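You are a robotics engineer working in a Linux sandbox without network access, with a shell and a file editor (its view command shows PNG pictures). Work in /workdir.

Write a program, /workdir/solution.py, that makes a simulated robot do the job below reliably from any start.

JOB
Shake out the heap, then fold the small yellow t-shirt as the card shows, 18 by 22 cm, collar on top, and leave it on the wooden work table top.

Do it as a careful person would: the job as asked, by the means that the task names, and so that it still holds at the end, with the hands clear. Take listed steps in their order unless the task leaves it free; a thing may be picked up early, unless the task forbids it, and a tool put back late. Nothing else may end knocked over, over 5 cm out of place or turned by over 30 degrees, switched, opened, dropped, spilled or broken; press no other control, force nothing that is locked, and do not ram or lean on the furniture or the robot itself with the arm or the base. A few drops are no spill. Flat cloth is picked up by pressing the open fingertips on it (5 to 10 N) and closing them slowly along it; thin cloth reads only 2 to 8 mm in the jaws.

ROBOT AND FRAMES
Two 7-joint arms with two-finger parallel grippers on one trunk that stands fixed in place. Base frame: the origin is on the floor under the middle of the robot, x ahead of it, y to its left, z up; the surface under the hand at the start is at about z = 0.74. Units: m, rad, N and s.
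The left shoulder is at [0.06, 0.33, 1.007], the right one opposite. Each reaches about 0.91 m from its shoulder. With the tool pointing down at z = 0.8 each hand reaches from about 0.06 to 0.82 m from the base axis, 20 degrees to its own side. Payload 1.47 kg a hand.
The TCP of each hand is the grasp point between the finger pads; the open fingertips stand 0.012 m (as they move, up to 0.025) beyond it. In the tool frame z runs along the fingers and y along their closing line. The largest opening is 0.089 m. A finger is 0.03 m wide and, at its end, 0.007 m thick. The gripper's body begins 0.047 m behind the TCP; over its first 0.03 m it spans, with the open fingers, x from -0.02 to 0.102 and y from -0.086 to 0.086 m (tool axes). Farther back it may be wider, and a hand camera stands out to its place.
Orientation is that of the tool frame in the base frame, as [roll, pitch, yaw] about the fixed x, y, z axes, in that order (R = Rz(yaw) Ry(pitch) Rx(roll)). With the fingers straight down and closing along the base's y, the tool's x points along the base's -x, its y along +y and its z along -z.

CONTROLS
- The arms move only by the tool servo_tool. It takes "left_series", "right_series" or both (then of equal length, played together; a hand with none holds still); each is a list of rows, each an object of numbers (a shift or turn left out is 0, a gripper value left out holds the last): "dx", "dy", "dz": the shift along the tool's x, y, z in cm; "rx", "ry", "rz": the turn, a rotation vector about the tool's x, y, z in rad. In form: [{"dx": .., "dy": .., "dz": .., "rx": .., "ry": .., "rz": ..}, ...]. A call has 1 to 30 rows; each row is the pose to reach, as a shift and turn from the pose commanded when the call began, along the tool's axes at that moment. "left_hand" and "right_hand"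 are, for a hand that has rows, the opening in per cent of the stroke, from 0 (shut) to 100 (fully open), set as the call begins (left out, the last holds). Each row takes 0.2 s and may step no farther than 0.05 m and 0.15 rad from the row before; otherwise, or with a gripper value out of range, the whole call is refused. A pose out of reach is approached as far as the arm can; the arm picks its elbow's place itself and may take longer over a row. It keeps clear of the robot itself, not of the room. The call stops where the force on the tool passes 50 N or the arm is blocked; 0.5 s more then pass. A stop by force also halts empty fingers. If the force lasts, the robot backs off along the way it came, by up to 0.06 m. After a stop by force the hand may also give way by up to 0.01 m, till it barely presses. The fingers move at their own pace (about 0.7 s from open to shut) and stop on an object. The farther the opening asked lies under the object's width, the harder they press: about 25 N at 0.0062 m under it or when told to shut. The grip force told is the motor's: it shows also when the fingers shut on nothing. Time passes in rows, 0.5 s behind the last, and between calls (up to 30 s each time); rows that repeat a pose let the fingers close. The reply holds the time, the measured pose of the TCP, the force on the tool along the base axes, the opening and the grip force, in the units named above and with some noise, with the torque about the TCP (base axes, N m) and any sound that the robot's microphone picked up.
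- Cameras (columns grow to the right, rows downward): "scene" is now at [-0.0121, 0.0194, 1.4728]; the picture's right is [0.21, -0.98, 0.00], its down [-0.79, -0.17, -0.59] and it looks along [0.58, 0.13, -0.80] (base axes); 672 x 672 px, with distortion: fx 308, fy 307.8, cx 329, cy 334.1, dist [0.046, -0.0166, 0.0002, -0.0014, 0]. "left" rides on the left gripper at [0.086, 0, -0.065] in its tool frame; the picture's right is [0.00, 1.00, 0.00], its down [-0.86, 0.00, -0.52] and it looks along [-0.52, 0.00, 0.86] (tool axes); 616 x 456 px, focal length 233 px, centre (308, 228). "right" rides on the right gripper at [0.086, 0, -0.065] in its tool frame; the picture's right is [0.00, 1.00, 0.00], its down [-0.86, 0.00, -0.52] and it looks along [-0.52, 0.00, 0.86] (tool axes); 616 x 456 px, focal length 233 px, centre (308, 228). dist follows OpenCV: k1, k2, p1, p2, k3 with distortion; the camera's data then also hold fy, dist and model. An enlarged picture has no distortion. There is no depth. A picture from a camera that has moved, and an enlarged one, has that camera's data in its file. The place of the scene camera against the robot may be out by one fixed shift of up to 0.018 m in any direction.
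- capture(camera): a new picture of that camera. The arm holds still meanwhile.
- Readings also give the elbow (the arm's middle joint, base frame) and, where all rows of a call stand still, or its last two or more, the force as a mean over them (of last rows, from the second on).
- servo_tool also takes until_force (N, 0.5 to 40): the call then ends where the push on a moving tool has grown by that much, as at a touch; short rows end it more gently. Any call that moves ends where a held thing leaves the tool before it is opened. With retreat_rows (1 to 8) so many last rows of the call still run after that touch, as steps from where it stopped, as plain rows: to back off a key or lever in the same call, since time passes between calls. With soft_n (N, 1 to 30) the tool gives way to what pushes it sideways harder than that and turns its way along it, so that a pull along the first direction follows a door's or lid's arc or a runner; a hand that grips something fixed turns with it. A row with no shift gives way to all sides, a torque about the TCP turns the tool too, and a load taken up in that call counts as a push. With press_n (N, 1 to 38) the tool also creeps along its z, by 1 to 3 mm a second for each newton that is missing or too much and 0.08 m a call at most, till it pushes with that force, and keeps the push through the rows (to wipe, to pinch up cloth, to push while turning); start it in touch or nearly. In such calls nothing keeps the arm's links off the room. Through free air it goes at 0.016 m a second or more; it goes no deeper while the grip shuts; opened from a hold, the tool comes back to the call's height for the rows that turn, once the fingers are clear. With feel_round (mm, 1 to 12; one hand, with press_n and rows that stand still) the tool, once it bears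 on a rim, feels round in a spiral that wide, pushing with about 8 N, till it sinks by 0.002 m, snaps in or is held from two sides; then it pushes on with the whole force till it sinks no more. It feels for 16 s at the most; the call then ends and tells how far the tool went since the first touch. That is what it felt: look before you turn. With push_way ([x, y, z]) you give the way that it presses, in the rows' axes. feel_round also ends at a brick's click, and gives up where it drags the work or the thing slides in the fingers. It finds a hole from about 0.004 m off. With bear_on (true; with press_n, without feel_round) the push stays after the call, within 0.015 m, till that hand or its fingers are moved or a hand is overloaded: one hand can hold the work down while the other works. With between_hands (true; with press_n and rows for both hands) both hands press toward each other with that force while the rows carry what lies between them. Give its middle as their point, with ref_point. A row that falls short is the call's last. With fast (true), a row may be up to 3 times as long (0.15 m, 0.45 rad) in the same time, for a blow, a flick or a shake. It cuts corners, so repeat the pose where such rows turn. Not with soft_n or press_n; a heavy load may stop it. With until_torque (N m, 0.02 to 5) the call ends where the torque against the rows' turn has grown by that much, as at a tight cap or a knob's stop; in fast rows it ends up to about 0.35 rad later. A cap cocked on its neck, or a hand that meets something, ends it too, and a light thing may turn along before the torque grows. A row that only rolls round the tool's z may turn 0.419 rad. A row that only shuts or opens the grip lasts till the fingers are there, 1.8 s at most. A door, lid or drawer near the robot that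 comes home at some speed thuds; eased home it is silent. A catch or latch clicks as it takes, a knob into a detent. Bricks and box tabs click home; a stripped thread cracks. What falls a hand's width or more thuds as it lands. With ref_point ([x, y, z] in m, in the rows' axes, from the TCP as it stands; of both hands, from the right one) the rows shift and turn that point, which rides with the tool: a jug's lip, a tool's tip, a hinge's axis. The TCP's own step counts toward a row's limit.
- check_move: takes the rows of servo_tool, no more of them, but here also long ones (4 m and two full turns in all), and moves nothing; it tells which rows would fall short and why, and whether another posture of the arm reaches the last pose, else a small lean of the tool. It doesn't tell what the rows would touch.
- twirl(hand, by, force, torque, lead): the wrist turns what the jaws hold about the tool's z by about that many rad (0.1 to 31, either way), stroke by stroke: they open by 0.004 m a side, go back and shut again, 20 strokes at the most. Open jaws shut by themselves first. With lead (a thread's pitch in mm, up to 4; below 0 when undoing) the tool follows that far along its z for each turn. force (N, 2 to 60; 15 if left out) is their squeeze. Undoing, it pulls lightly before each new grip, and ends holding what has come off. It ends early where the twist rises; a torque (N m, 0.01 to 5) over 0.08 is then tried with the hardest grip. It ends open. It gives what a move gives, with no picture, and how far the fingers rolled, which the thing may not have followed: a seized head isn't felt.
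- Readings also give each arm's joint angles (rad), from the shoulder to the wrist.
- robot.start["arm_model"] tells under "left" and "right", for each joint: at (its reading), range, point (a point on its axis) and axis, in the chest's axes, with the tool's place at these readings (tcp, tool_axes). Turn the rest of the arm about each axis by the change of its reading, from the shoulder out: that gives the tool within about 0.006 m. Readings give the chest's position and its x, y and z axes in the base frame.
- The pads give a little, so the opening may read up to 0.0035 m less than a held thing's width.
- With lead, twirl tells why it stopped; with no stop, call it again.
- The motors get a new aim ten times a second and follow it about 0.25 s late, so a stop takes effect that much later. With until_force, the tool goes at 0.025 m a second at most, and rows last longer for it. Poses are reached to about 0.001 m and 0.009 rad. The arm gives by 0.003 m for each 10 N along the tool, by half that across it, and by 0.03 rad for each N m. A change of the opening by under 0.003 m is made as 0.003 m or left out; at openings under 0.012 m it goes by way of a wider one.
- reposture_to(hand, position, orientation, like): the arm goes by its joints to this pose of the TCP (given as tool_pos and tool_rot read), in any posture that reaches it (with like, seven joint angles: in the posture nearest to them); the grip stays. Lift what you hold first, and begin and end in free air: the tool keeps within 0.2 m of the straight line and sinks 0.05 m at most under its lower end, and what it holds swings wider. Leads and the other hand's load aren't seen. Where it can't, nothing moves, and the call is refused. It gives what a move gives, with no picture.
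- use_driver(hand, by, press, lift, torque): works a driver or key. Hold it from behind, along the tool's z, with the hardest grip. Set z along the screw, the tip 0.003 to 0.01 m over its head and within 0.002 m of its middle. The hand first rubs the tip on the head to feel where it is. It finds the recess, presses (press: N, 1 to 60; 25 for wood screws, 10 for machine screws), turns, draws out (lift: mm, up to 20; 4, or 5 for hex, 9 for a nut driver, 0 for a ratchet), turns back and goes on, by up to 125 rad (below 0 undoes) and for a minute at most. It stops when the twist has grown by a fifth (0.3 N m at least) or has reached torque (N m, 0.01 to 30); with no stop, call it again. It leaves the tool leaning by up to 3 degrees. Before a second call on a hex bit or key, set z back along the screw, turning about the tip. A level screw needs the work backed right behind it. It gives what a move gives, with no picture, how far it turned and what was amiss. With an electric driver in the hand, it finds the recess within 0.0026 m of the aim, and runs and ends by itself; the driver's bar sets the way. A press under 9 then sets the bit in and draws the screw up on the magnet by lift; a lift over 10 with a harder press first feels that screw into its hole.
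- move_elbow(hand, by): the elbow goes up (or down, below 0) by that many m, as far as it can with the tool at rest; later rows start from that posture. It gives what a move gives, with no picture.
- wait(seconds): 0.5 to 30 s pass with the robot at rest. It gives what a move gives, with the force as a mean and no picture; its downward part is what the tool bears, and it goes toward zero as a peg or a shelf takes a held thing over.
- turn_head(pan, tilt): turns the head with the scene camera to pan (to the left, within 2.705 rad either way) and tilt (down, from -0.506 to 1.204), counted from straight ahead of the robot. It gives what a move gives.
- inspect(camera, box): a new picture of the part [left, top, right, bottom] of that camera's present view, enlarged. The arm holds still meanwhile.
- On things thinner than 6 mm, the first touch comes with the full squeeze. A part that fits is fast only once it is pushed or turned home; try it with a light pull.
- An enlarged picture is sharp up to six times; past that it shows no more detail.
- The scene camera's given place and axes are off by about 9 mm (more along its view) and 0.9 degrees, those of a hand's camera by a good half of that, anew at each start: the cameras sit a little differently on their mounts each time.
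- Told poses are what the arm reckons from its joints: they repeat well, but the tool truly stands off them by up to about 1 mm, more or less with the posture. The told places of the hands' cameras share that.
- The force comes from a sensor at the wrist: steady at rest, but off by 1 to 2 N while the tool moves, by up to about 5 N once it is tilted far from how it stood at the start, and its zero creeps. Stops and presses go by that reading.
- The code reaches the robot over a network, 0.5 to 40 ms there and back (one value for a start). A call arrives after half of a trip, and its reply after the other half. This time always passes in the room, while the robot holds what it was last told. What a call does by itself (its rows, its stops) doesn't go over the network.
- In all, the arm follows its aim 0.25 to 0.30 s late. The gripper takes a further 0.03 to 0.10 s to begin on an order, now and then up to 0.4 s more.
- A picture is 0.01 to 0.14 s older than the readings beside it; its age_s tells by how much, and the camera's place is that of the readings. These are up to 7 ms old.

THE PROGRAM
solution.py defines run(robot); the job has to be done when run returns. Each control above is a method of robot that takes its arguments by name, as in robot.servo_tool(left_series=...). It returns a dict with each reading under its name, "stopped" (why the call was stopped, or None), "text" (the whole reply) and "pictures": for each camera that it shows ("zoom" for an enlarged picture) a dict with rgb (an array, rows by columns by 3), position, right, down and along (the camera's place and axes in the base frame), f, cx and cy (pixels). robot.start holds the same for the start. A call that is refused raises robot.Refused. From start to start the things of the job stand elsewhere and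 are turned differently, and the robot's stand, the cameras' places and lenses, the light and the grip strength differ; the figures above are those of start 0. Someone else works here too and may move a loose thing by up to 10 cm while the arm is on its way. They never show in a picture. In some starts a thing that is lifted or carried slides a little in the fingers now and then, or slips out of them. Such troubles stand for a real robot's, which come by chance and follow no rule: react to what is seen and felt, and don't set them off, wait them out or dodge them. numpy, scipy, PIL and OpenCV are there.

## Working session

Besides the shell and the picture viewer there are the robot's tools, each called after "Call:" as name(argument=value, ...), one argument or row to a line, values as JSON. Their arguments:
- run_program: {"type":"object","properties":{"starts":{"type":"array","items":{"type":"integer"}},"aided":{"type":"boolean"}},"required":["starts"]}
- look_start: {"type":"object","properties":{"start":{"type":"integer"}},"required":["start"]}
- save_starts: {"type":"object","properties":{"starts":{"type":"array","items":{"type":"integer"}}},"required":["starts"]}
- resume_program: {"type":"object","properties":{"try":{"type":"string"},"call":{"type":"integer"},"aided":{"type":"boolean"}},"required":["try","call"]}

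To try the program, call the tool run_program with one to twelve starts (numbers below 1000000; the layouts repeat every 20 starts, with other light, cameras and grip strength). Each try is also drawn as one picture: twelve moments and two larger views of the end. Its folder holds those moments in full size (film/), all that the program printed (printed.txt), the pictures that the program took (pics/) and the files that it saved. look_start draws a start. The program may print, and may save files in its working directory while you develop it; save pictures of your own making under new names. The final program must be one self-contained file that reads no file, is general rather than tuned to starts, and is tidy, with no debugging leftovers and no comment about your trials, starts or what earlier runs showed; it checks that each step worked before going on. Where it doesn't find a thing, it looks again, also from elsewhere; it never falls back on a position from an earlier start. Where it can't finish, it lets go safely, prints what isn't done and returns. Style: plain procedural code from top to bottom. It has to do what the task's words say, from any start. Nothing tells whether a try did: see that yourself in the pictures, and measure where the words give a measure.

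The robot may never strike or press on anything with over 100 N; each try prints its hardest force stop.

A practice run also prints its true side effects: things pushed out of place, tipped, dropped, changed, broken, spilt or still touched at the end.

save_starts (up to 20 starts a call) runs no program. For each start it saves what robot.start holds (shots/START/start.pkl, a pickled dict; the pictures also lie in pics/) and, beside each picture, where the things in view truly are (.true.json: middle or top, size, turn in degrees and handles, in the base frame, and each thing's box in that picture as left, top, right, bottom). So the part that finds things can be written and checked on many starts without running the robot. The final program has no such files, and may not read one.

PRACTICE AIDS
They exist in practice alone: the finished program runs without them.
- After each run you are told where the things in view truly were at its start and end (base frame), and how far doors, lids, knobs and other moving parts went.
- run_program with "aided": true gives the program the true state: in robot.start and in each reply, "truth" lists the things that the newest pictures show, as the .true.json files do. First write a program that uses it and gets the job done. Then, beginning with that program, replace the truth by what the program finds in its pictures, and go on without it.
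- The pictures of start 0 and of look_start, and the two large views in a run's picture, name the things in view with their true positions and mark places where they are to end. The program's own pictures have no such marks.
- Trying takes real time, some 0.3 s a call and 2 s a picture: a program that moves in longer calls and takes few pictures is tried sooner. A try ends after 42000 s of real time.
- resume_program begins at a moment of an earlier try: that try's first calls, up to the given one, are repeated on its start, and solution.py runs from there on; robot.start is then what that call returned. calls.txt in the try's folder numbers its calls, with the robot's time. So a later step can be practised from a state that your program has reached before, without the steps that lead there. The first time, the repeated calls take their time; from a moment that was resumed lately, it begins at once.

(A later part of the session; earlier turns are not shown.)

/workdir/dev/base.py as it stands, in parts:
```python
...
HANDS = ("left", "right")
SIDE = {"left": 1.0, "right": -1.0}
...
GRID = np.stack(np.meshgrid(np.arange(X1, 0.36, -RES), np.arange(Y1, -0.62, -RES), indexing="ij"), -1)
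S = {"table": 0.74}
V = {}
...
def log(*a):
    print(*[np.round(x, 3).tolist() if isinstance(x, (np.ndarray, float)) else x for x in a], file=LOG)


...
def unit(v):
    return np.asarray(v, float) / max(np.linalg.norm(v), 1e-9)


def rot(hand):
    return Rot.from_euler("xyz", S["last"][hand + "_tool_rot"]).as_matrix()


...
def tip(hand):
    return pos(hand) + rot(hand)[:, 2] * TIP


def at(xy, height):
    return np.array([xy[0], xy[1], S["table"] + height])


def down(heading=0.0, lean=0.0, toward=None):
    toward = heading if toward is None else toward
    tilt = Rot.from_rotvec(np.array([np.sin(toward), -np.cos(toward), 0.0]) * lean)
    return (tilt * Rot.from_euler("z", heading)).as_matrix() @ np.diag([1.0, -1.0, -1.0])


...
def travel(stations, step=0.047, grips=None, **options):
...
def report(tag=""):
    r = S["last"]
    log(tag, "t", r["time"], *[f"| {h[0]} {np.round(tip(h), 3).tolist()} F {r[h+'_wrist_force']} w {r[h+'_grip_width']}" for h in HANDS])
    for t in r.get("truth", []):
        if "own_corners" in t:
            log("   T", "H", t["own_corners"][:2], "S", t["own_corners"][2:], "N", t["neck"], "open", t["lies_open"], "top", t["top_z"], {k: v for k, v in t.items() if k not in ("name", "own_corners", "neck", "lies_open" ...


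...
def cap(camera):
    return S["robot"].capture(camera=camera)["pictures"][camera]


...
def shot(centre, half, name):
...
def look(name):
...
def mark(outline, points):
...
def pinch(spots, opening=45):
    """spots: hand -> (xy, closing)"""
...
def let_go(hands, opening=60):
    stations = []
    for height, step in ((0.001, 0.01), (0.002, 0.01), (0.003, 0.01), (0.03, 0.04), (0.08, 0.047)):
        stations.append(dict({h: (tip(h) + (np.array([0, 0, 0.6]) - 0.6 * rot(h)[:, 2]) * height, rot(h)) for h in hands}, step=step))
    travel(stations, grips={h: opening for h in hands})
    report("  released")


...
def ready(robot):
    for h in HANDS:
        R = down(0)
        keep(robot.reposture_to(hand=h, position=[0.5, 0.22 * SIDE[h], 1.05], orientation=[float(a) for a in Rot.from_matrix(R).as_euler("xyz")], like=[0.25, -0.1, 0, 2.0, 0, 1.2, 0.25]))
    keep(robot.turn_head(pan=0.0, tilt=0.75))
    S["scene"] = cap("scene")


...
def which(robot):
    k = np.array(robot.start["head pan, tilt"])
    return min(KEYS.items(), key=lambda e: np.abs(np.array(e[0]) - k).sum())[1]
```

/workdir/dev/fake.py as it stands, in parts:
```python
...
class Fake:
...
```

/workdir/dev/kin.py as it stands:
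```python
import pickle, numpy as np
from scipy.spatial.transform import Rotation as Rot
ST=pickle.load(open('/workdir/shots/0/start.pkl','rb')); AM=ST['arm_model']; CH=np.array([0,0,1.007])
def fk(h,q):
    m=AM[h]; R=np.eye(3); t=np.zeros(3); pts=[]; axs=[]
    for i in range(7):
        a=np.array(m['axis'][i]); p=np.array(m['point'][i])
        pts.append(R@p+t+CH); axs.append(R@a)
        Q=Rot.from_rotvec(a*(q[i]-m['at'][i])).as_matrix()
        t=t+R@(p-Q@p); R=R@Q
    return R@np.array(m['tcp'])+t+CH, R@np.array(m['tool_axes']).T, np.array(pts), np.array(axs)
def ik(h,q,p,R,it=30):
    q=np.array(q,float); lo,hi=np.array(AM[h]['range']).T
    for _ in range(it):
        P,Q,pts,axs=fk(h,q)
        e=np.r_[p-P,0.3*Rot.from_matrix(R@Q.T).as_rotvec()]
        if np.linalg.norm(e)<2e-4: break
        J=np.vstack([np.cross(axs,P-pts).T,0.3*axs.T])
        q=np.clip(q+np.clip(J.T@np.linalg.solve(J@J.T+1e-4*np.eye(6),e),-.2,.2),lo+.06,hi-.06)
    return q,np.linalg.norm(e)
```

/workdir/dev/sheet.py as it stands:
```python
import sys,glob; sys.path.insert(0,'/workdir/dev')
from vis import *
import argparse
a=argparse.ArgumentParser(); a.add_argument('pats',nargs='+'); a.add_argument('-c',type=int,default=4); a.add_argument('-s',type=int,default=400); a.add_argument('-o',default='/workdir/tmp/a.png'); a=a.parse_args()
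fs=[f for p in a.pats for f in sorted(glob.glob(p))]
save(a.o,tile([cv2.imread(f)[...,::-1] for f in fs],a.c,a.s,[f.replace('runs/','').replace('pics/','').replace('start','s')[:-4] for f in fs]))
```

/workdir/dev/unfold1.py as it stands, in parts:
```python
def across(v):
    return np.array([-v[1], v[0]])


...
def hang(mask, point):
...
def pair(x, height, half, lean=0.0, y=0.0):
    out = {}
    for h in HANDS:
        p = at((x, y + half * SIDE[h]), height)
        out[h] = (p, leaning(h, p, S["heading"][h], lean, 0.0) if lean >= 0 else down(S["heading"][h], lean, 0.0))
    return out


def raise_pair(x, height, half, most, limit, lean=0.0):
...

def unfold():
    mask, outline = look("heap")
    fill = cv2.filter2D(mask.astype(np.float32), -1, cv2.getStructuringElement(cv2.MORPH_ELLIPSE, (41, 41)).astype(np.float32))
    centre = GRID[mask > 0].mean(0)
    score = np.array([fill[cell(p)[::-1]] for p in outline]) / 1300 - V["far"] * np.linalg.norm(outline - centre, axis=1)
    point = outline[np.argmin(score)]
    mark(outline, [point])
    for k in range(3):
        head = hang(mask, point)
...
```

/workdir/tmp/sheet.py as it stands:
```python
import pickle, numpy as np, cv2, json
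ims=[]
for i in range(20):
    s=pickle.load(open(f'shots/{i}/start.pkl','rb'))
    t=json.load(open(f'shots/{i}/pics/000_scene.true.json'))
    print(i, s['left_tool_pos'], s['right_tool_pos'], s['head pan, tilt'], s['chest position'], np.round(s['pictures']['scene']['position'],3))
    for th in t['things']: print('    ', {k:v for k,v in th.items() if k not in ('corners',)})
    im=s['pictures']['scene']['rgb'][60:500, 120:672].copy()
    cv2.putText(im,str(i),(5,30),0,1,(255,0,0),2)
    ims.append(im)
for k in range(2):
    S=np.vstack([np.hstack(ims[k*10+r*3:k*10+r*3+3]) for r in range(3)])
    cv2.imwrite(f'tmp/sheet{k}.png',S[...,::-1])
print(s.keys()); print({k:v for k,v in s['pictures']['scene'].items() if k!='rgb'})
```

```bash
cd /workdir; python3 - <<'E'
s=open('dev/unfold1.py').read()
s=s[:s.index('def unfold():')]
open('dev/parts.py','w').write(s)
E
cat > dev/exp2.py <<'E'

def unfold():
    mask, outline = look("heap")
    n = np.array(truth()["neck"][:2])
    centre = GRID[mask > 0].mean(0)
    way = unit(centre - n)
    mark(outline, [n])
    global corner_spot
    plain = corner_spot
    corner_spot = lambda m, p: (p + 0.004 * way, across(way))
    head = hang(mask, n)
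    corner_spot = plain
    mask, outline = look("line")
    point = outline[np.argmax(np.linalg.norm(outline - head, axis=1))]
    other = outline[np.argmax(np.linalg.norm(outline - point, axis=1))]
    mark(outline, [point, other])
    log("   length", np.linalg.norm(point - other))
    ends = sorted([point, other], key=lambda p: -p[1])
    pinch({h: corner_spot(mask, p) for h, p in zip(HANDS, ends)}, 40)
    S["heading"] = {h: float(np.arctan2(rot(h)[1, 0], rot(h)[0, 0])) for h in HANDS}
    half = raise_pair(0.46, 0.30, np.linalg.norm(tip("left") - tip("right")) / 2 + 0.005, 0.27, 1.0)
    travel([pair(0.50, 0.22, half), pair(0.72, 0.015, half)], 0.06, fast=True)
    let_go(HANDS)
    mask, outline = look("diagonal")
    t = truth()
    hem = sorted([np.array(p[:2]) for p in t["own_corners"][:2]], key=lambda p: -p[1])
    mark(outline, hem)
    shot(at((0.63, 0), 0), 0.3, "diag")
    v = unit(hem[0] - hem[1])
    u = -across(v)
    if u @ (np.array(t["neck"][:2]) - hem[0]) < 0:
        u = -u
    spots = {}
    for h, p in zip(HANDS, hem):
        if V["hem_x"]:
            spots[h] = (p + 0.004 * u - 0.010 * v * SIDE[h], u)
        else:
            spots[h] = (p + 0.012 * u - 0.002 * v * SIDE[h], v)
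    pinch(spots, 40)
    turn = np.pi / 2 - np.arctan2(v[1], v[0])
    S["heading"] = {h: float(np.round((np.arctan2(rot(h)[1, 0], rot(h)[0, 0]) + turn) / (np.pi / 2)) * np.pi / 2) for h in HANDS}
    for h in HANDS:
        if abs(S["heading"][h]) > 2:
            S["heading"][h] = 0.0
    log("   headings", S["heading"])
    half = min(0.14, np.linalg.norm(tip("left") - tip("right")) / 2)
    if V["inward"]:
        travel([{h: (tip(h) + [0, 0, 0.06], rot(h)) for h in HANDS}, pair(0.72, 0.40, half, 0.6)], 0.07, fast=True)
        half = raise_pair(0.86, 0.48, half, 0.16, 0.8, 1.1)
        travel([pair(0.86, 0.43, half, 1.1), pair(0.78, 0.33, half, 0.9), pair(0.50, 0.04, half, 0.35), pair(0.445, 0.02, half, 0.3)], 0.045)
    else:
        half = raise_pair(0.40, 0.49, half, 0.16, 0.8)
        travel([pair(0.37, 0.40, half), pair(0.37, 0.12, half), pair(0.50, 0.05, half), pair(0.80, 0.03, half), pair(0.865, 0.02, half)], 0.047)
    report("  laid")
    shot(at((0.63, 0), 0), 0.3, "held")
    let_go(HANDS)
    mask, outline = look("flat")
    mark(outline, [])
    shot(at((0.63, 0), 0), 0.3, "flat")
    for k, (x, y, z, heading, lean) in enumerate([(0.62, 0.2, 0.25, -1.4, 0.2), (0.62, 0.2, 0.25, 1.2, 0.1), (0.52, 0.15, 0.2, 0, 0.3)]):
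        travel([{h: (at((x, y * SIDE[h]), z), down(heading * SIDE[h], lean)) for h in HANDS}], 0.1, fast=True)
        travel([{h: (at((x, y * SIDE[h]), z), down(heading * SIDE[h], lean)) for h in HANDS}])
        for h in HANDS: cap(h)


def run(robot):
    try:
        S.update(robot=robot, last=robot.start)
        n = which(robot)
        k = [0, 2, 3, 5].index(n)
        V.update(radial=0, hem_x=k // 2, inward=k % 2)
        log("start", n, time.strftime("%H:%M:%S"), V)
        ready(robot)
        unfold()
        log("end", time.strftime("%H:%M:%S"))
    except Exception:
        import traceback
        log(traceback.format_exc())
        print("CRASH")
E
cat dev/base.py dev/parts.py dev/exp2.py > solution.py
cd tmp/fake; python3 - <<'E'
import sys; sys.path.insert(0,'/workdir/dev')
from fake import *
class P2(Polys):
    def truth(s):
        H=[[.72,.22,.74],[.5,.03,.74]]; N=[[.49,.157,.74],[.5,-.2,.74],[.72,-.22,.74]][min(s.i,2)]
        return [dict(name='shirt',own_corners=H+[[.8,.24,.74],[.8,-.24,.74]],neck=N,lies_open=1,top_z=.75),dict(name='shirt folding card')]
for n in (0,2,3,5):
    sc=P2([[(.48,.2),(.55,.25),(.68,.13),(.65,.04),(.55,.06)],[(.52,.17),(.6,0),(.54,-.28),(.47,0)],[(.72,.22),(.72,-.22),(.5,.03)],[(.83,.24),(.83,-.24),(.44,-.15),(.44,.15)]])
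    f=Fake(n,sc); runpy.run_path('/workdir/solution.py')['run'](f); print(n,f.t,f.calls); os.system('grep -E "headings|Error" log.txt')
E
```

```text
   headings {'left': -0.0, 'right': 0.0}
   headings {'left': -0.0, 'right': 0.0}
   headings {'left': 1.5707963267948966, 'right': 1.5707963267948966}
   headings {'left': 1.5707963267948966, 'right': 1.5707963267948966}
0 61.90000000000001 48
2 62.000000000000014 49
3 63.200000000000024 49
5 63.10000000000002 50
```

Call:
run_program(
  starts=[0,2,3,5],
  aided=true,
)

```text
start 0: the program ran to its end; ended at 88 s after 65 calls; force stops 3, the hardest at 72 N; side effects: none; picture: runs/006_start0/film.png
truly, at the start (base frame, m): wooden work table top top [0.805, -0.105, 0.74], turned -90.0 degrees; small yellow t-shirt middle [0.579, 0.152, 0.774], its own corners (two of the hem, then the upper outer ends) [[0.648, 0.152, 0.742], [0.591, 0.152, 0.741], [0.55, 0.246, 0.741], [0.638, 0.07, 0.745]], the middle of its top edge [0.488, 0.157, 0.741], 21% lying open
truly, at the end (base frame, m): wooden work table top top [0.805, -0.105, 0.74], turned -90.0 degrees; small yellow t-shirt middle [0.66, 0.018, 0.749], its own corners (two of the hem, then the upper outer ends) [[0.874, -0.055, 0.745], [0.866, 0.097, 0.742], [0.572, 0.075, 0.77], [0.554, -0.02, 0.763]], the middle of its top edge [0.469, 0.0, 0.742], 58% lying open

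start 2: the program ran to its end; ended at 86 s after 63 calls; force stops 0; side effects: none; picture: runs/006_start2/film.png
truly, at the start (base frame, m): wooden work table top top [0.805, -0.105, 0.74], turned -90.0 degrees; small yellow t-shirt middle [0.591, 0.158, 0.774], its own corners (two of the hem, then the upper outer ends) [[0.522, 0.158, 0.742], [0.579, 0.158, 0.741], [0.62, 0.064, 0.741], [0.532, 0.24, 0.745]], the middle of its top edge [0.682, 0.153, 0.741], 20% lying open
truly, at the end (base frame, m): wooden work table top top [0.805, -0.105, 0.74], turned -90.0 degrees; small yellow t-shirt middle [0.626, 0.013, 0.752], its own corners (two of the hem, then the upper outer ends) [[0.435, 0.087, 0.741], [0.455, -0.063, 0.759], [0.744, -0.114, 0.744], [0.687, 0.067, 0.741]], the middle of its top edge [0.791, 0.055, 0.742], 51% lying open

start 3: the program ran to its end; ended at 89 s after 65 calls; force stops 0; side effects: none; picture: runs/006_start3/film.png
truly, at the start (base frame, m): wooden work table top top [0.805, -0.105, 0.74], turned -90.0 degrees; small yellow t-shirt middle [0.579, 0.152, 0.774], its own corners (two of the hem, then the upper outer ends) [[0.648, 0.152, 0.742], [0.591, 0.152, 0.741], [0.55, 0.246, 0.741], [0.638, 0.07, 0.745]], the middle of its top edge [0.488, 0.157, 0.741], 21% lying open
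truly, at the end (base frame, m): wooden work table top top [0.805, -0.105, 0.74], turned -90.0 degrees; small yellow t-shirt middle [0.668, 0.003, 0.744], its own corners (two of the hem, then the upper outer ends) [[0.884, -0.142, 0.754], [0.897, 0.143, 0.755], [0.55, 0.192, 0.76], [0.547, -0.117, 0.755]], the middle of its top edge [0.471, 0.0, 0.742], 91% lying open

start 5: the program ran to its end; ended at 82 s after 65 calls; force stops 4, the hardest at 67 N; side effects: none; picture: runs/006_start5/film.png
truly, at the start (base frame, m): wooden work table top top [0.805, -0.105, 0.74], turned -90.0 degrees; small yellow t-shirt middle [0.591, 0.158, 0.774], its own corners (two of the hem, then the upper outer ends) [[0.522, 0.158, 0.742], [0.579, 0.158, 0.741], [0.62, 0.064, 0.741], [0.532, 0.24, 0.745]], the middle of its top edge [0.682, 0.153, 0.741], 20% lying open
truly, at the end (base frame, m): wooden work table top top [0.805, -0.105, 0.74], turned -90.0 degrees; small yellow t-shirt middle [0.869, -0.053, 0.763], its own corners (two of the hem, then the upper outer ends) [[0.878, 0.099, 0.742], [0.955, 0.02, 0.756], [0.805, -0.024, 0.741], [0.857, -0.009, 0.743]], the middle of its top edge [0.829, -0.084, 0.741], 26% lying open
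```

```bash
cd /workdir; python3 dev/sheet.py 'runs/006*/d0[2-9]*.jpg' 'runs/006*/d10*.jpg' -c 8 -s 250; ls runs/006_start0/*.jpg; grep -h -E "stopped|MISS|Error" runs/006*/log.txt
```

```text
runs/006_start0/d01_heap.jpg
runs/006_start0/d02_hang.jpg
runs/006_start0/d03_line.jpg
runs/006_start0/d04_pair.jpg
runs/006_start0/d05_diagonal.jpg
runs/006_start0/d06_diag.jpg
runs/006_start0/d07_pair.jpg
runs/006_start0/d08_held.jpg
runs/006_start0/d09_flat.jpg
runs/006_start0/d10_flat.jpg
     servo 9 rows 1.9 s 49 real stopped in row 7 (right hand): the force on the tool passed its limit at 64 N (the readings are from after the stop) (hand on the other arm); the commanded pose is now the measured one MISS 0.299
     servo 7 rows 1.5 s 35 real stopped in row 5 (left hand): the force on the tool passed its limit at 64 N (the readings are from after the stop) (hand on the other arm); the commanded pose is now the measured one MISS 0.140
     servo 5 rows 1.4 s 29 real stopped in row 5 (right hand): the force on the tool passed its limit at 72 N (the readings are from after the stop) (hand on the other arm); the commanded pose is now the measured one MISS 0.090
     servo 3 rows 1.4 s 29 real  MISS 0.010
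     servo 6 rows 1.8 s 22 real  MISS 0.017
     servo 4 rows 2.3 s 6 real  MISS 0.015
     servo 8 rows 2.3 s 47 real  MISS 0.008
     servo 6 rows 1.9 s 13 real  MISS 0.012
     servo 3 rows 1.2 s 57 real  MISS 0.026
     servo 4 rows 1.4 s 68 real  MISS 0.014
     servo 7 rows 1.2 s 33 real stopped in row 4 (left hand): the arm was blocked (hand on the other arm); the commanded pose is now the measured one MISS 0.337
     servo 7 rows 0.6 s 17 real stopped in row 1 (left hand): the force on the tool passed its limit at 67 N (the readings are from after the stop); the commanded pose is now the measured one MISS 0.417
     servo 10 rows 2.6 s 64 real stopped in row 10 (left hand): the force on the tool passed its limit at 54 N (the readings are from after the stop) (hand on the other arm); the commanded pose is now the measured one MISS 0.064
     servo 6 rows 1.0 s 25 real stopped in row 3 (left hand): the force on the tool passed its limit at 65 N (the readings are from after the stop) (hand on the other arm); the commanded pose is now the measured one MISS 0.127
     servo 17 rows 1.2 s 34 real stopped in row 3 (right hand): the force on the tool passed its limit at 60 N (the readings are from after the stop) (hand on the other arm); the commanded pose is now the measured one MISS 0.607
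```

View /workdir/tmp/a.png

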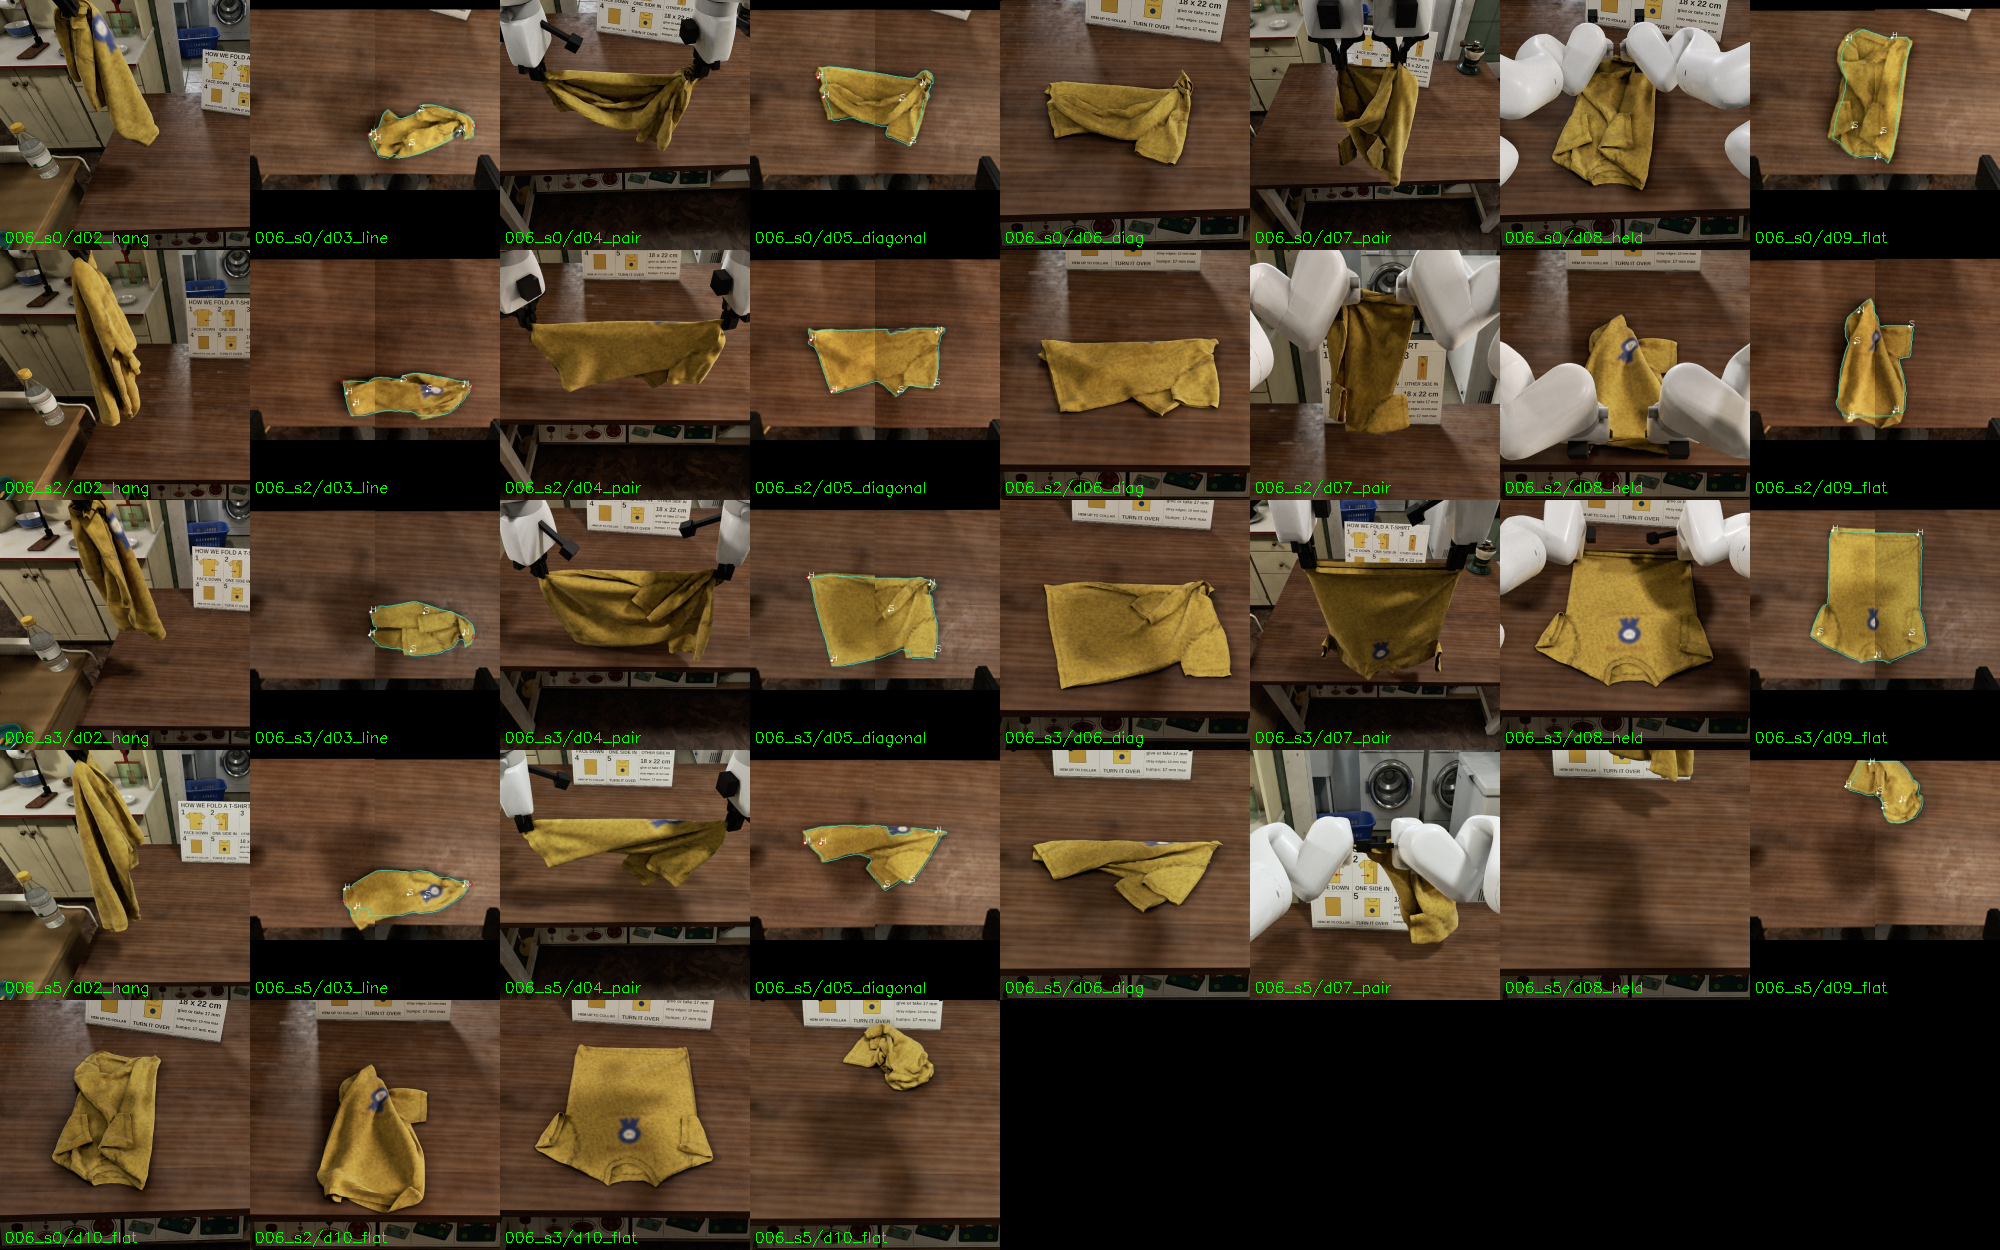

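```bash
cd /workdir; for s in 0 2 3 5; do grep -E "^start|^end" runs/006_start$s/log.txt; awk '/servo/{a+=$4;b+=$6}END{print a,b}' runs/006_start$s/log.txt; done; grep -v "   T " runs/006_start0/log.txt | cut -c1-150 | sed -n '/look diagonal/,/shaken/p'; grep -v "   T " runs/006_start5/log.txt | cut -c1-150 | sed -n '/look diagonal/,/raised/p'
```

```text
start 0 08:05:22 {'radial': 0, 'hem_x': 0, 'inward': 0}
end 09:02:21
79.1 3316
start 2 08:05:21 {'radial': 0, 'hem_x': 0, 'inward': 1}
end 09:00:10
77.1 3195
start 3 08:05:21 {'radial': 0, 'hem_x': 1, 'inward': 0}
end 09:01:55
80.6 3301
start 5 08:05:22 {'radial': 0, 'hem_x': 1, 'inward': 1}
end 09:00:13
72.7 3196
look diagonal t 52.0 | l [0.62, 0.151, 1.101] F [0.1, -0.2, 0.1] w 0.0888 | r [0.62, -0.15, 1.101] F [0.0, 0.0, -0.3] w 0.0883
   area 0.063
   pinch left [0.742, 0.179] lean 0.0 heading -1.326
   pinch right [0.678, 0.163] lean 0.6 heading 1.53
     servo 6 rows 2.9 s 10 real  
     servo 3 rows 1.1 s 13 real  
     servo 4 rows 1.4 s 28 real  
  pressed t 57.4 | l [0.744, 0.185, 0.745] F [0.3, 6.1, 5.3] w 0.036 | r [0.681, 0.168, 0.752] F [-0.7, -7.3, 0.1] w 0.036
     servo 3 rows 2.1 s 50 real  
  closed t 59.5 | l [0.744, 0.185, 0.745] F [0.9, 7.0, 6.0] w 0.002 | r [0.682, 0.168, 0.753] F [-0.2, -7.2, 1.6] w 0.0052
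   headings {'left': 0.0, 'right': 0.0}
     servo 9 rows 1.9 s 49 real stopped in row 7 (right hand): the force on the tool passed its limit at 64 N (the readings are from after the stop) (
  raised t 61.4 | l [0.573, 0.107, 0.997] F [-1.3, -1.6, 0.1] w 0.002 | r [0.507, 0.087, 1.029] F [1.2, 0.7, 4.9] w 0.0043
     servo 7 rows 1.5 s 35 real stopped in row 5 (left hand): the force on the tool passed its limit at 64 N (the readings are from after the stop) (h
   half 0.044 tension 0.189
     servo 5 rows 1.4 s 29 real stopped in row 5 (right hand): the force on the tool passed its limit at 72 N (the readings are from after the stop) (
   half 0.055 tension -10.08
     servo 3 rows 1.4 s 29 real  MISS 0.010
   half 0.066 tension 5.605
     servo 6 rows 1.8 s 42 real  
  shaken t 67.5 | l [0.401, 0.06, 1.23] F [-0.5, -2.0, -0.3] w 0.002 | r [0.401, -0.059, 1.232] F [0.7, 1.9, 0.1] w 0.0036
look diagonal t 55.4 | l [0.621, 0.149, 1.1] F [0.2, 0.0, 0.3] w 0.0888 | r [0.619, -0.15, 1.1] F [-0.4, -0.3, 0.5] w 0.0888
   area 0.058
   pinch left [0.691, 0.227] lean 0.0 heading -1.608
   pinch right [0.689, 0.193] lean 0.65 heading 1.324
     servo 6 rows 1.9 s 13 real  MISS 0.012
     servo 3 rows 1.2 s 57 real  MISS 0.026
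     servo 4 rows 1.4 s 68 real  MISS 0.014
  pressed t 59.9 | l [0.696, 0.239, 0.741] F [0.6, 24.2, 7.0] w 0.0353 | r [0.692, 0.177, 0.756] F [0.2, -24.1, -4.7] w 0.0355
     servo 3 rows 2.0 s 53 real  
  closed t 61.9 | l [0.696, 0.237, 0.745] F [-0.3, 21.9, 7.1] w 0.0012 | r [0.689, 0.174, 0.76] F [0.3, -21.9, -6.0] w 0.0072
   headings {'left': -1.5707963267948966, 'right': 1.5707963267948966}
     servo 7 rows 1.2 s 33 real stopped in row 4 (left hand): the arm was blocked (hand on the other arm); the commanded pose is now the measured one 
     servo 7 rows 0.6 s 17 real stopped in row 1 (left hand): the force on the tool passed its limit at 67 N (the readings are from after the stop); t
  raised t 63.7 | l [0.714, 0.208, 0.871] F [4.8, -2.5, -8.0] w 0.0012 | r [0.709, 0.13, 0.921] F [-3.9, 1.7, 2.9] w 0.0072
```

```bash
cd /workdir; ls; ls dev runs; wc -l dev/*.py; cat dev/base.py
```

```text
dev
pics
runs
shots
solution.py
start0
tmp
dev:
base.py
exp2.py
fake.py
kin.py
lib.py
mk.sh
parts.py
sheet.py
unfold1.py
vis.py

runs:
001_start0
003_start0
004_start1
004_start2
004_start3
004_start4
005_start0
005_start1
005_start11
005_start12
005_start2
005_start3
005_start4
005_start5
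005_start6
005_start7
005_start8
005_start9
006_start0
006_start2
006_start3
006_start5
  297 dev/base.py
   79 dev/exp2.py
   62 dev/fake.py
   20 dev/kin.py
  127 dev/lib.py
   60 dev/parts.py
    6 dev/sheet.py
  134 dev/unfold1.py
   37 dev/vis.py
  822 total
import time
import numpy as np
import cv2
from scipy.spatial.transform import Rotation as Rot

HANDS = ("left", "right")
SIDE = {"left": 1.0, "right": -1.0}
TIP = 0.0245
RES = 0.002
X1, Y1 = 1.0, 0.48
GRID = np.stack(np.meshgrid(np.arange(X1, 0.36, -RES), np.arange(Y1, -0.62, -RES), indexing="ij"), -1)
S = {"table": 0.74}
V = {}
LOG = open("log.txt", "w", buffering=1)


def log(*a):
    print(*[np.round(x, 3).tolist() if isinstance(x, (np.ndarray, float)) else x for x in a], file=LOG)


def keep(reply):
    S["last"] = reply
    return reply


def unit(v):
    return np.asarray(v, float) / max(np.linalg.norm(v), 1e-9)


def rot(hand):
    return Rot.from_euler("xyz", S["last"][hand + "_tool_rot"]).as_matrix()


def pos(hand):
    return np.array(S["last"][hand + "_tool_pos"], float)


def tip(hand):
    return pos(hand) + rot(hand)[:, 2] * TIP


def at(xy, height):
    return np.array([xy[0], xy[1], S["table"] + height])


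def down(heading=0.0, lean=0.0, toward=None):
    toward = heading if toward is None else toward
    tilt = Rot.from_rotvec(np.array([np.sin(toward), -np.cos(toward), 0.0]) * lean)
    return (tilt * Rot.from_euler("z", heading)).as_matrix() @ np.diag([1.0, -1.0, -1.0])


def shoulder(hand):
    return np.array([0.06, 0.33 * SIDE[hand], 1.007])


def azimuth(hand, p):
    return np.arctan2(p[1] - shoulder(hand)[1], p[0] - shoulder(hand)[0])


def reaches(hand, p, R):
    q = p - (0.247 + TIP) * R[:, 2] - shoulder(hand)
    along = q @ R[:, 2]
    return np.hypot(along, np.linalg.norm(q - along * R[:, 2]) - 0.076) < 0.628


def leaning(hand, p, heading, least=0.0, toward=None):
    toward = azimuth(hand, p) if toward is None else toward
    for lean in np.arange(least, 1.45, 0.03):
        R = down(heading, lean, toward)
        if reaches(hand, p, R):
            break
    return R


def wrap(a, period=2 * np.pi):
    return (a + period / 2) % period - period / 2


def pinch_pose(hand, xy, closing):
    p = at(xy, 0.03)
    az = azimuth(hand, p)
    off = wrap(np.arctan2(closing[1], closing[0]) + np.pi / 2 - az, np.pi)
    for share in (1.0, 0.75, 0.5, 0.25, 0.0):
        for lean in np.arange(0, 0.76 if share else 1.0, 0.05):
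            R = down(az + off * share, lean)
            if reaches(hand, p, R):
                return R
    return R


def clearance(R, width=0.0):
    return 0.015 * abs(R[2, 0]) + (width / 2 + 0.007) * abs(R[2, 1])


def row(p0, R0, p, R):
    d = R0.T @ (p - R[:, 2] * TIP - p0) * 100
    r = Rot.from_matrix(R0.T @ R).as_rotvec()
    return dict(zip(("dx", "dy", "dz", "rx", "ry", "rz"), (round(float(v), 4) for v in (*d, *r))))


def play(paths, grips=None, **options):
    n = len(next(iter(paths.values())))
    for i in range(0, n, 30):
        args = dict(options)
        for hand, path in paths.items():
            args[hand + "_series"] = [row(pos(hand), rot(hand), p, R) for p, R in path[i:i + 30]]
            if grips and hand in grips:
                args[hand + "_hand"] = grips[hand]
        t, t0 = time.time(), S["last"]["time"]
        reply = keep(S["robot"].servo_tool(**args))
        miss = max(np.linalg.norm(tip(h) - paths[h][min(i + 29, n - 1)][0]) for h in paths)
        log("     servo", min(30, n - i), "rows", round(reply["time"] - t0, 1), "s", round(time.time() - t), "real", reply["stopped"] or "", "MISS %.3f" % miss if miss > 0.008 else "")
        if reply["stopped"]:
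            break
    return reply


def travel(stations, step=0.047, grips=None, **options):
    hands = [h for h in HANDS if any(h in s for s in stations)]
    now = {h: (tip(h), rot(h)) for h in hands}
    paths = {h: [] for h in hands}
    for station in stations:
        size = station.get("step", step)
        goal = {h: station.get(h, now[h]) for h in hands}
        turns = {h: Rot.from_matrix(now[h][1].T @ goal[h][1]).as_rotvec() for h in hands}
        n = max(max((np.linalg.norm(goal[h][0] - now[h][0]) + TIP * np.linalg.norm(turns[h][:2])) / size,
                    np.linalg.norm(turns[h]) / (0.3 if options.get("fast") else 0.14), 1) for h in hands)
        n = int(np.ceil(n))
        for h in hands:
            (p0, R0), p1 = now[h], goal[h][0]
            paths[h] += [(p0 + (p1 - p0) * k / n, R0 @ Rot.from_rotvec(turns[h] * k / n).as_matrix()) for k in range(1, n + 1)]
        now = goal
    return play(paths, grips, **options)


def report(tag=""):
    r = S["last"]
    log(tag, "t", r["time"], *[f"| {h[0]} {np.round(tip(h), 3).tolist()} F {r[h+'_wrist_force']} w {r[h+'_grip_width']}" for h in HANDS])
    for t in r.get("truth", []):
        if "own_corners" in t:
            log("   T", "H", t["own_corners"][:2], "S", t["own_corners"][2:], "N", t["neck"], "open", t["lies_open"], "top", t["top_z"], {k: v for k, v in t.items() if k not in ("name", "own_corners", "neck", "lies_open", "top_z", "corners", "centre")})


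def truth():
    return [t for t in S["last"]["truth"] if "own_corners" in t][0]


def cap(camera):
    return S["robot"].capture(camera=camera)["pictures"][camera]


def zoom(camera, box):
    return S["robot"].inspect(camera=camera, box=[int(b) for b in box])["pictures"]["zoom"]


def project(pic, P):
    P = np.asarray(P, float) - pic["position"]
    z = np.maximum(P @ pic["along"], 1e-3)
    x, y = P @ pic["right"] / z, P @ pic["down"] / z
    if pic.get("dist") is not None:
        k1, k2, p1, p2, k3 = pic["dist"]
        r = np.minimum(x * x + y * y, 3)
        g = 1 + k1 * r + k2 * r * r + k3 * r ** 3
        x, y = x * g + 2 * p1 * x * y + p2 * (r + 2 * x * x), y * g + p1 * (r + 2 * y * y) + 2 * p2 * x * y
    return np.stack([x * pic["f"] + pic["cx"], y * pic.get("fy", pic["f"]) + pic["cy"]], -1)


def shot(centre, half, name):
    pic = S["scene"]
    c = project(pic, centre)
    h = half * pic["f"] / ((np.array(centre) - pic["position"]) @ pic["along"])
    z = zoom("scene", np.clip([c[0] - h, c[1] - h, c[0] + h, c[1] + h], 0, 672))
    dump(name, z["rgb"])
    return z


def dump(name, rgb):
    S["n"] = S.get("n", 0) + 1
    cv2.imwrite("d%02d_%s.jpg" % (S["n"], name), np.ascontiguousarray(rgb[..., ::-1]))


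def yellow(rgb):
    r, g, b = np.moveaxis(cv2.GaussianBlur(rgb.astype(np.float32), (0, 0), 0.8), -1, 0)
    return ((g - b) > 0.30 * (r + 6)) & ((g - b) > 0.52 * (r - b)) & (r > 0.9 * g)


def plan_view(pic):
    uv = project(pic, np.dstack([GRID, np.full(GRID.shape[:2], S["table"] + 0.003)])).astype(np.float32)
    seen = (uv[..., 0] > 1) & (uv[..., 0] < pic["rgb"].shape[1] - 2) & (uv[..., 1] > 1) & (uv[..., 1] < 285)
    return cv2.remap(pic["rgb"], uv[..., 0], uv[..., 1], cv2.INTER_LINEAR), seen


def blob(mask):
    mask = cv2.morphologyEx(mask.astype(np.uint8), cv2.MORPH_OPEN, np.ones((2, 2)))
    mask = cv2.morphologyEx(mask, cv2.MORPH_CLOSE, np.ones((5, 5)))
    contours = cv2.findContours(mask, cv2.RETR_EXTERNAL, cv2.CHAIN_APPROX_NONE)[0]
    contour = max(contours, key=cv2.contourArea)
    return cv2.drawContours(np.zeros_like(mask), [contour], 0, 1, -1), GRID[contour[:, 0, 1], contour[:, 0, 0]]


def cell(xy):
    return int(round((Y1 - xy[1]) / RES)), int(round((X1 - xy[0]) / RES))


def lookout(hand):
    p = at((0.62, 0.15 * SIDE[hand]), 0.36)
    return p, down(0, 0.33)


def look(name):
    travel([{h: lookout(h) for h in HANDS}], 0.1, {h: 100 for h in HANDS}, fast=True)
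    travel([{h: lookout(h) for h in HANDS}])
    views = [plan_view(cap(h)) for h in HANDS]
    mask = np.ones(GRID.shape[:2], bool)
    for rgb, seen in views:
        mask &= yellow(rgb) | ~seen
    mask, outline = blob(mask & (views[0][1] | views[1][1]))
    S["view"] = np.where((GRID[..., 1:] > 0), views[0][0], views[1][0])
    S["name"] = name
    report("look " + name)
    log("   area", float(mask.sum() * RES ** 2))
    return mask, outline


def mark(outline, points):
    im = S["view"].copy()
    for p in outline:
        im[cell(p)[::-1]] = (0, 255, 255)
    for p in points:
        cv2.circle(im, cell(p), 4, (255, 0, 0), 1)
    if "truth" in S["last"]:
        t = truth()
        for k, p in zip("HHSSN", t["own_corners"] + [t["neck"]]):
            cv2.circle(im, cell(p), 2, (255, 255, 255), -1)
            cv2.putText(im, k, cell(p), 0, 0.45, (255, 255, 255), 1)
    dump(S["name"], im[:, 30:450])


def inward(mask, point, radius=0.04):
    near = GRID[(mask > 0) & (np.linalg.norm(GRID - point, axis=-1) < radius)]
    return unit(near.mean(0) - point)


def pinch(spots, opening=45):
    """spots: hand -> (xy, closing)"""
    poses = {h: (xy, pinch_pose(h, xy, closing)) for h, (xy, closing) in spots.items()}
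    for h, (xy, R) in poses.items():
        log("   pinch", h, xy, "lean", float(np.arccos(min(1, -R[2, 2]))), "heading", float(np.arctan2(R[1, 0], R[0, 0])))
    def over(height):
        out = {}
        for h, (xy, R) in poses.items():
            shift = 0.012 * min(1, 4 * abs(R[2, 0])) * R[:2, 0]
            p = at(xy + shift, clearance(R))
            out[h] = (p + (np.array([0, 0, 1.0]) - R[:, 2]) / 2 * height, R)
        return out
    first = over(0.10)
    for h in HANDS:
        if h not in spots:
            first[h] = (at((0.40, 0.46 * SIDE[h]), 0.38), down(0.3 * SIDE[h]))
    grips = {h: opening for h in spots}
    travel([first], 0.1, grips, fast=True)
    travel([over(0.03), dict(over(0.007), step=0.03)])
    play({h: [(tip(h), rot(h))] * 4 for h in spots}, press_n=V.get("press", 6))
    report("  pressed")
    play({h: [(tip(h) + rot(h)[:, 0] * 0.0002 * k, rot(h)) for k in (1, 2, 1)] for h in spots}, {h: 0 for h in spots}, press_n=V.get("press", 6))
    report("  closed")


def let_go(hands, opening=60):
    stations = []
    for height, step in ((0.001, 0.01), (0.002, 0.01), (0.003, 0.01), (0.03, 0.04), (0.08, 0.047)):
        stations.append(dict({h: (tip(h) + (np.array([0, 0, 0.6]) - 0.6 * rot(h)[:, 2]) * height, rot(h)) for h in hands}, step=step))
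    travel(stations, grips={h: opening for h in hands})
    report("  released")


def tension():
    line = unit(tip("left") - tip("right"))
    return float((np.array(S["last"]["right_wrist_force"]) - S["last"]["left_wrist_force"]) @ line / 2)


def ready(robot):
    for h in HANDS:
        R = down(0)
        keep(robot.reposture_to(hand=h, position=[0.5, 0.22 * SIDE[h], 1.05], orientation=[float(a) for a in Rot.from_matrix(R).as_euler("xyz")], like=[0.25, -0.1, 0, 2.0, 0, 1.2, 0.25]))
    keep(robot.turn_head(pan=0.0, tilt=0.75))
    S["scene"] = cap("scene")


KEYS = {(0.213, 0.934): 0, (0.183, 0.75): 1, (0.18, 0.93): 2, (0.131, 0.874): 3, (0.154, 0.853): 4, (0.077, 0.637): 5, (0.14, 0.806): 6, (0.061, 0.869): 7, (0.229, 0.925): 8, (0.108, 0.731): 9, (0.185, 0.677): 10, (0.232, 0.712): 11, (0.162, 0.846): 12, (0.176, 0.878): 13, (0.201, 0.855): 14, (0.14, 0.867): 15, (0.122, 0.908): 16, (0.129, 0.75): 17, (0.133, 0.867): 18, (0.108, 0.897): 19}


def which(robot):
    k = np.array(robot.start["head pan, tilt"])
    return min(KEYS.items(), key=lambda e: np.abs(np.array(e[0]) - k).sum())[1]
```

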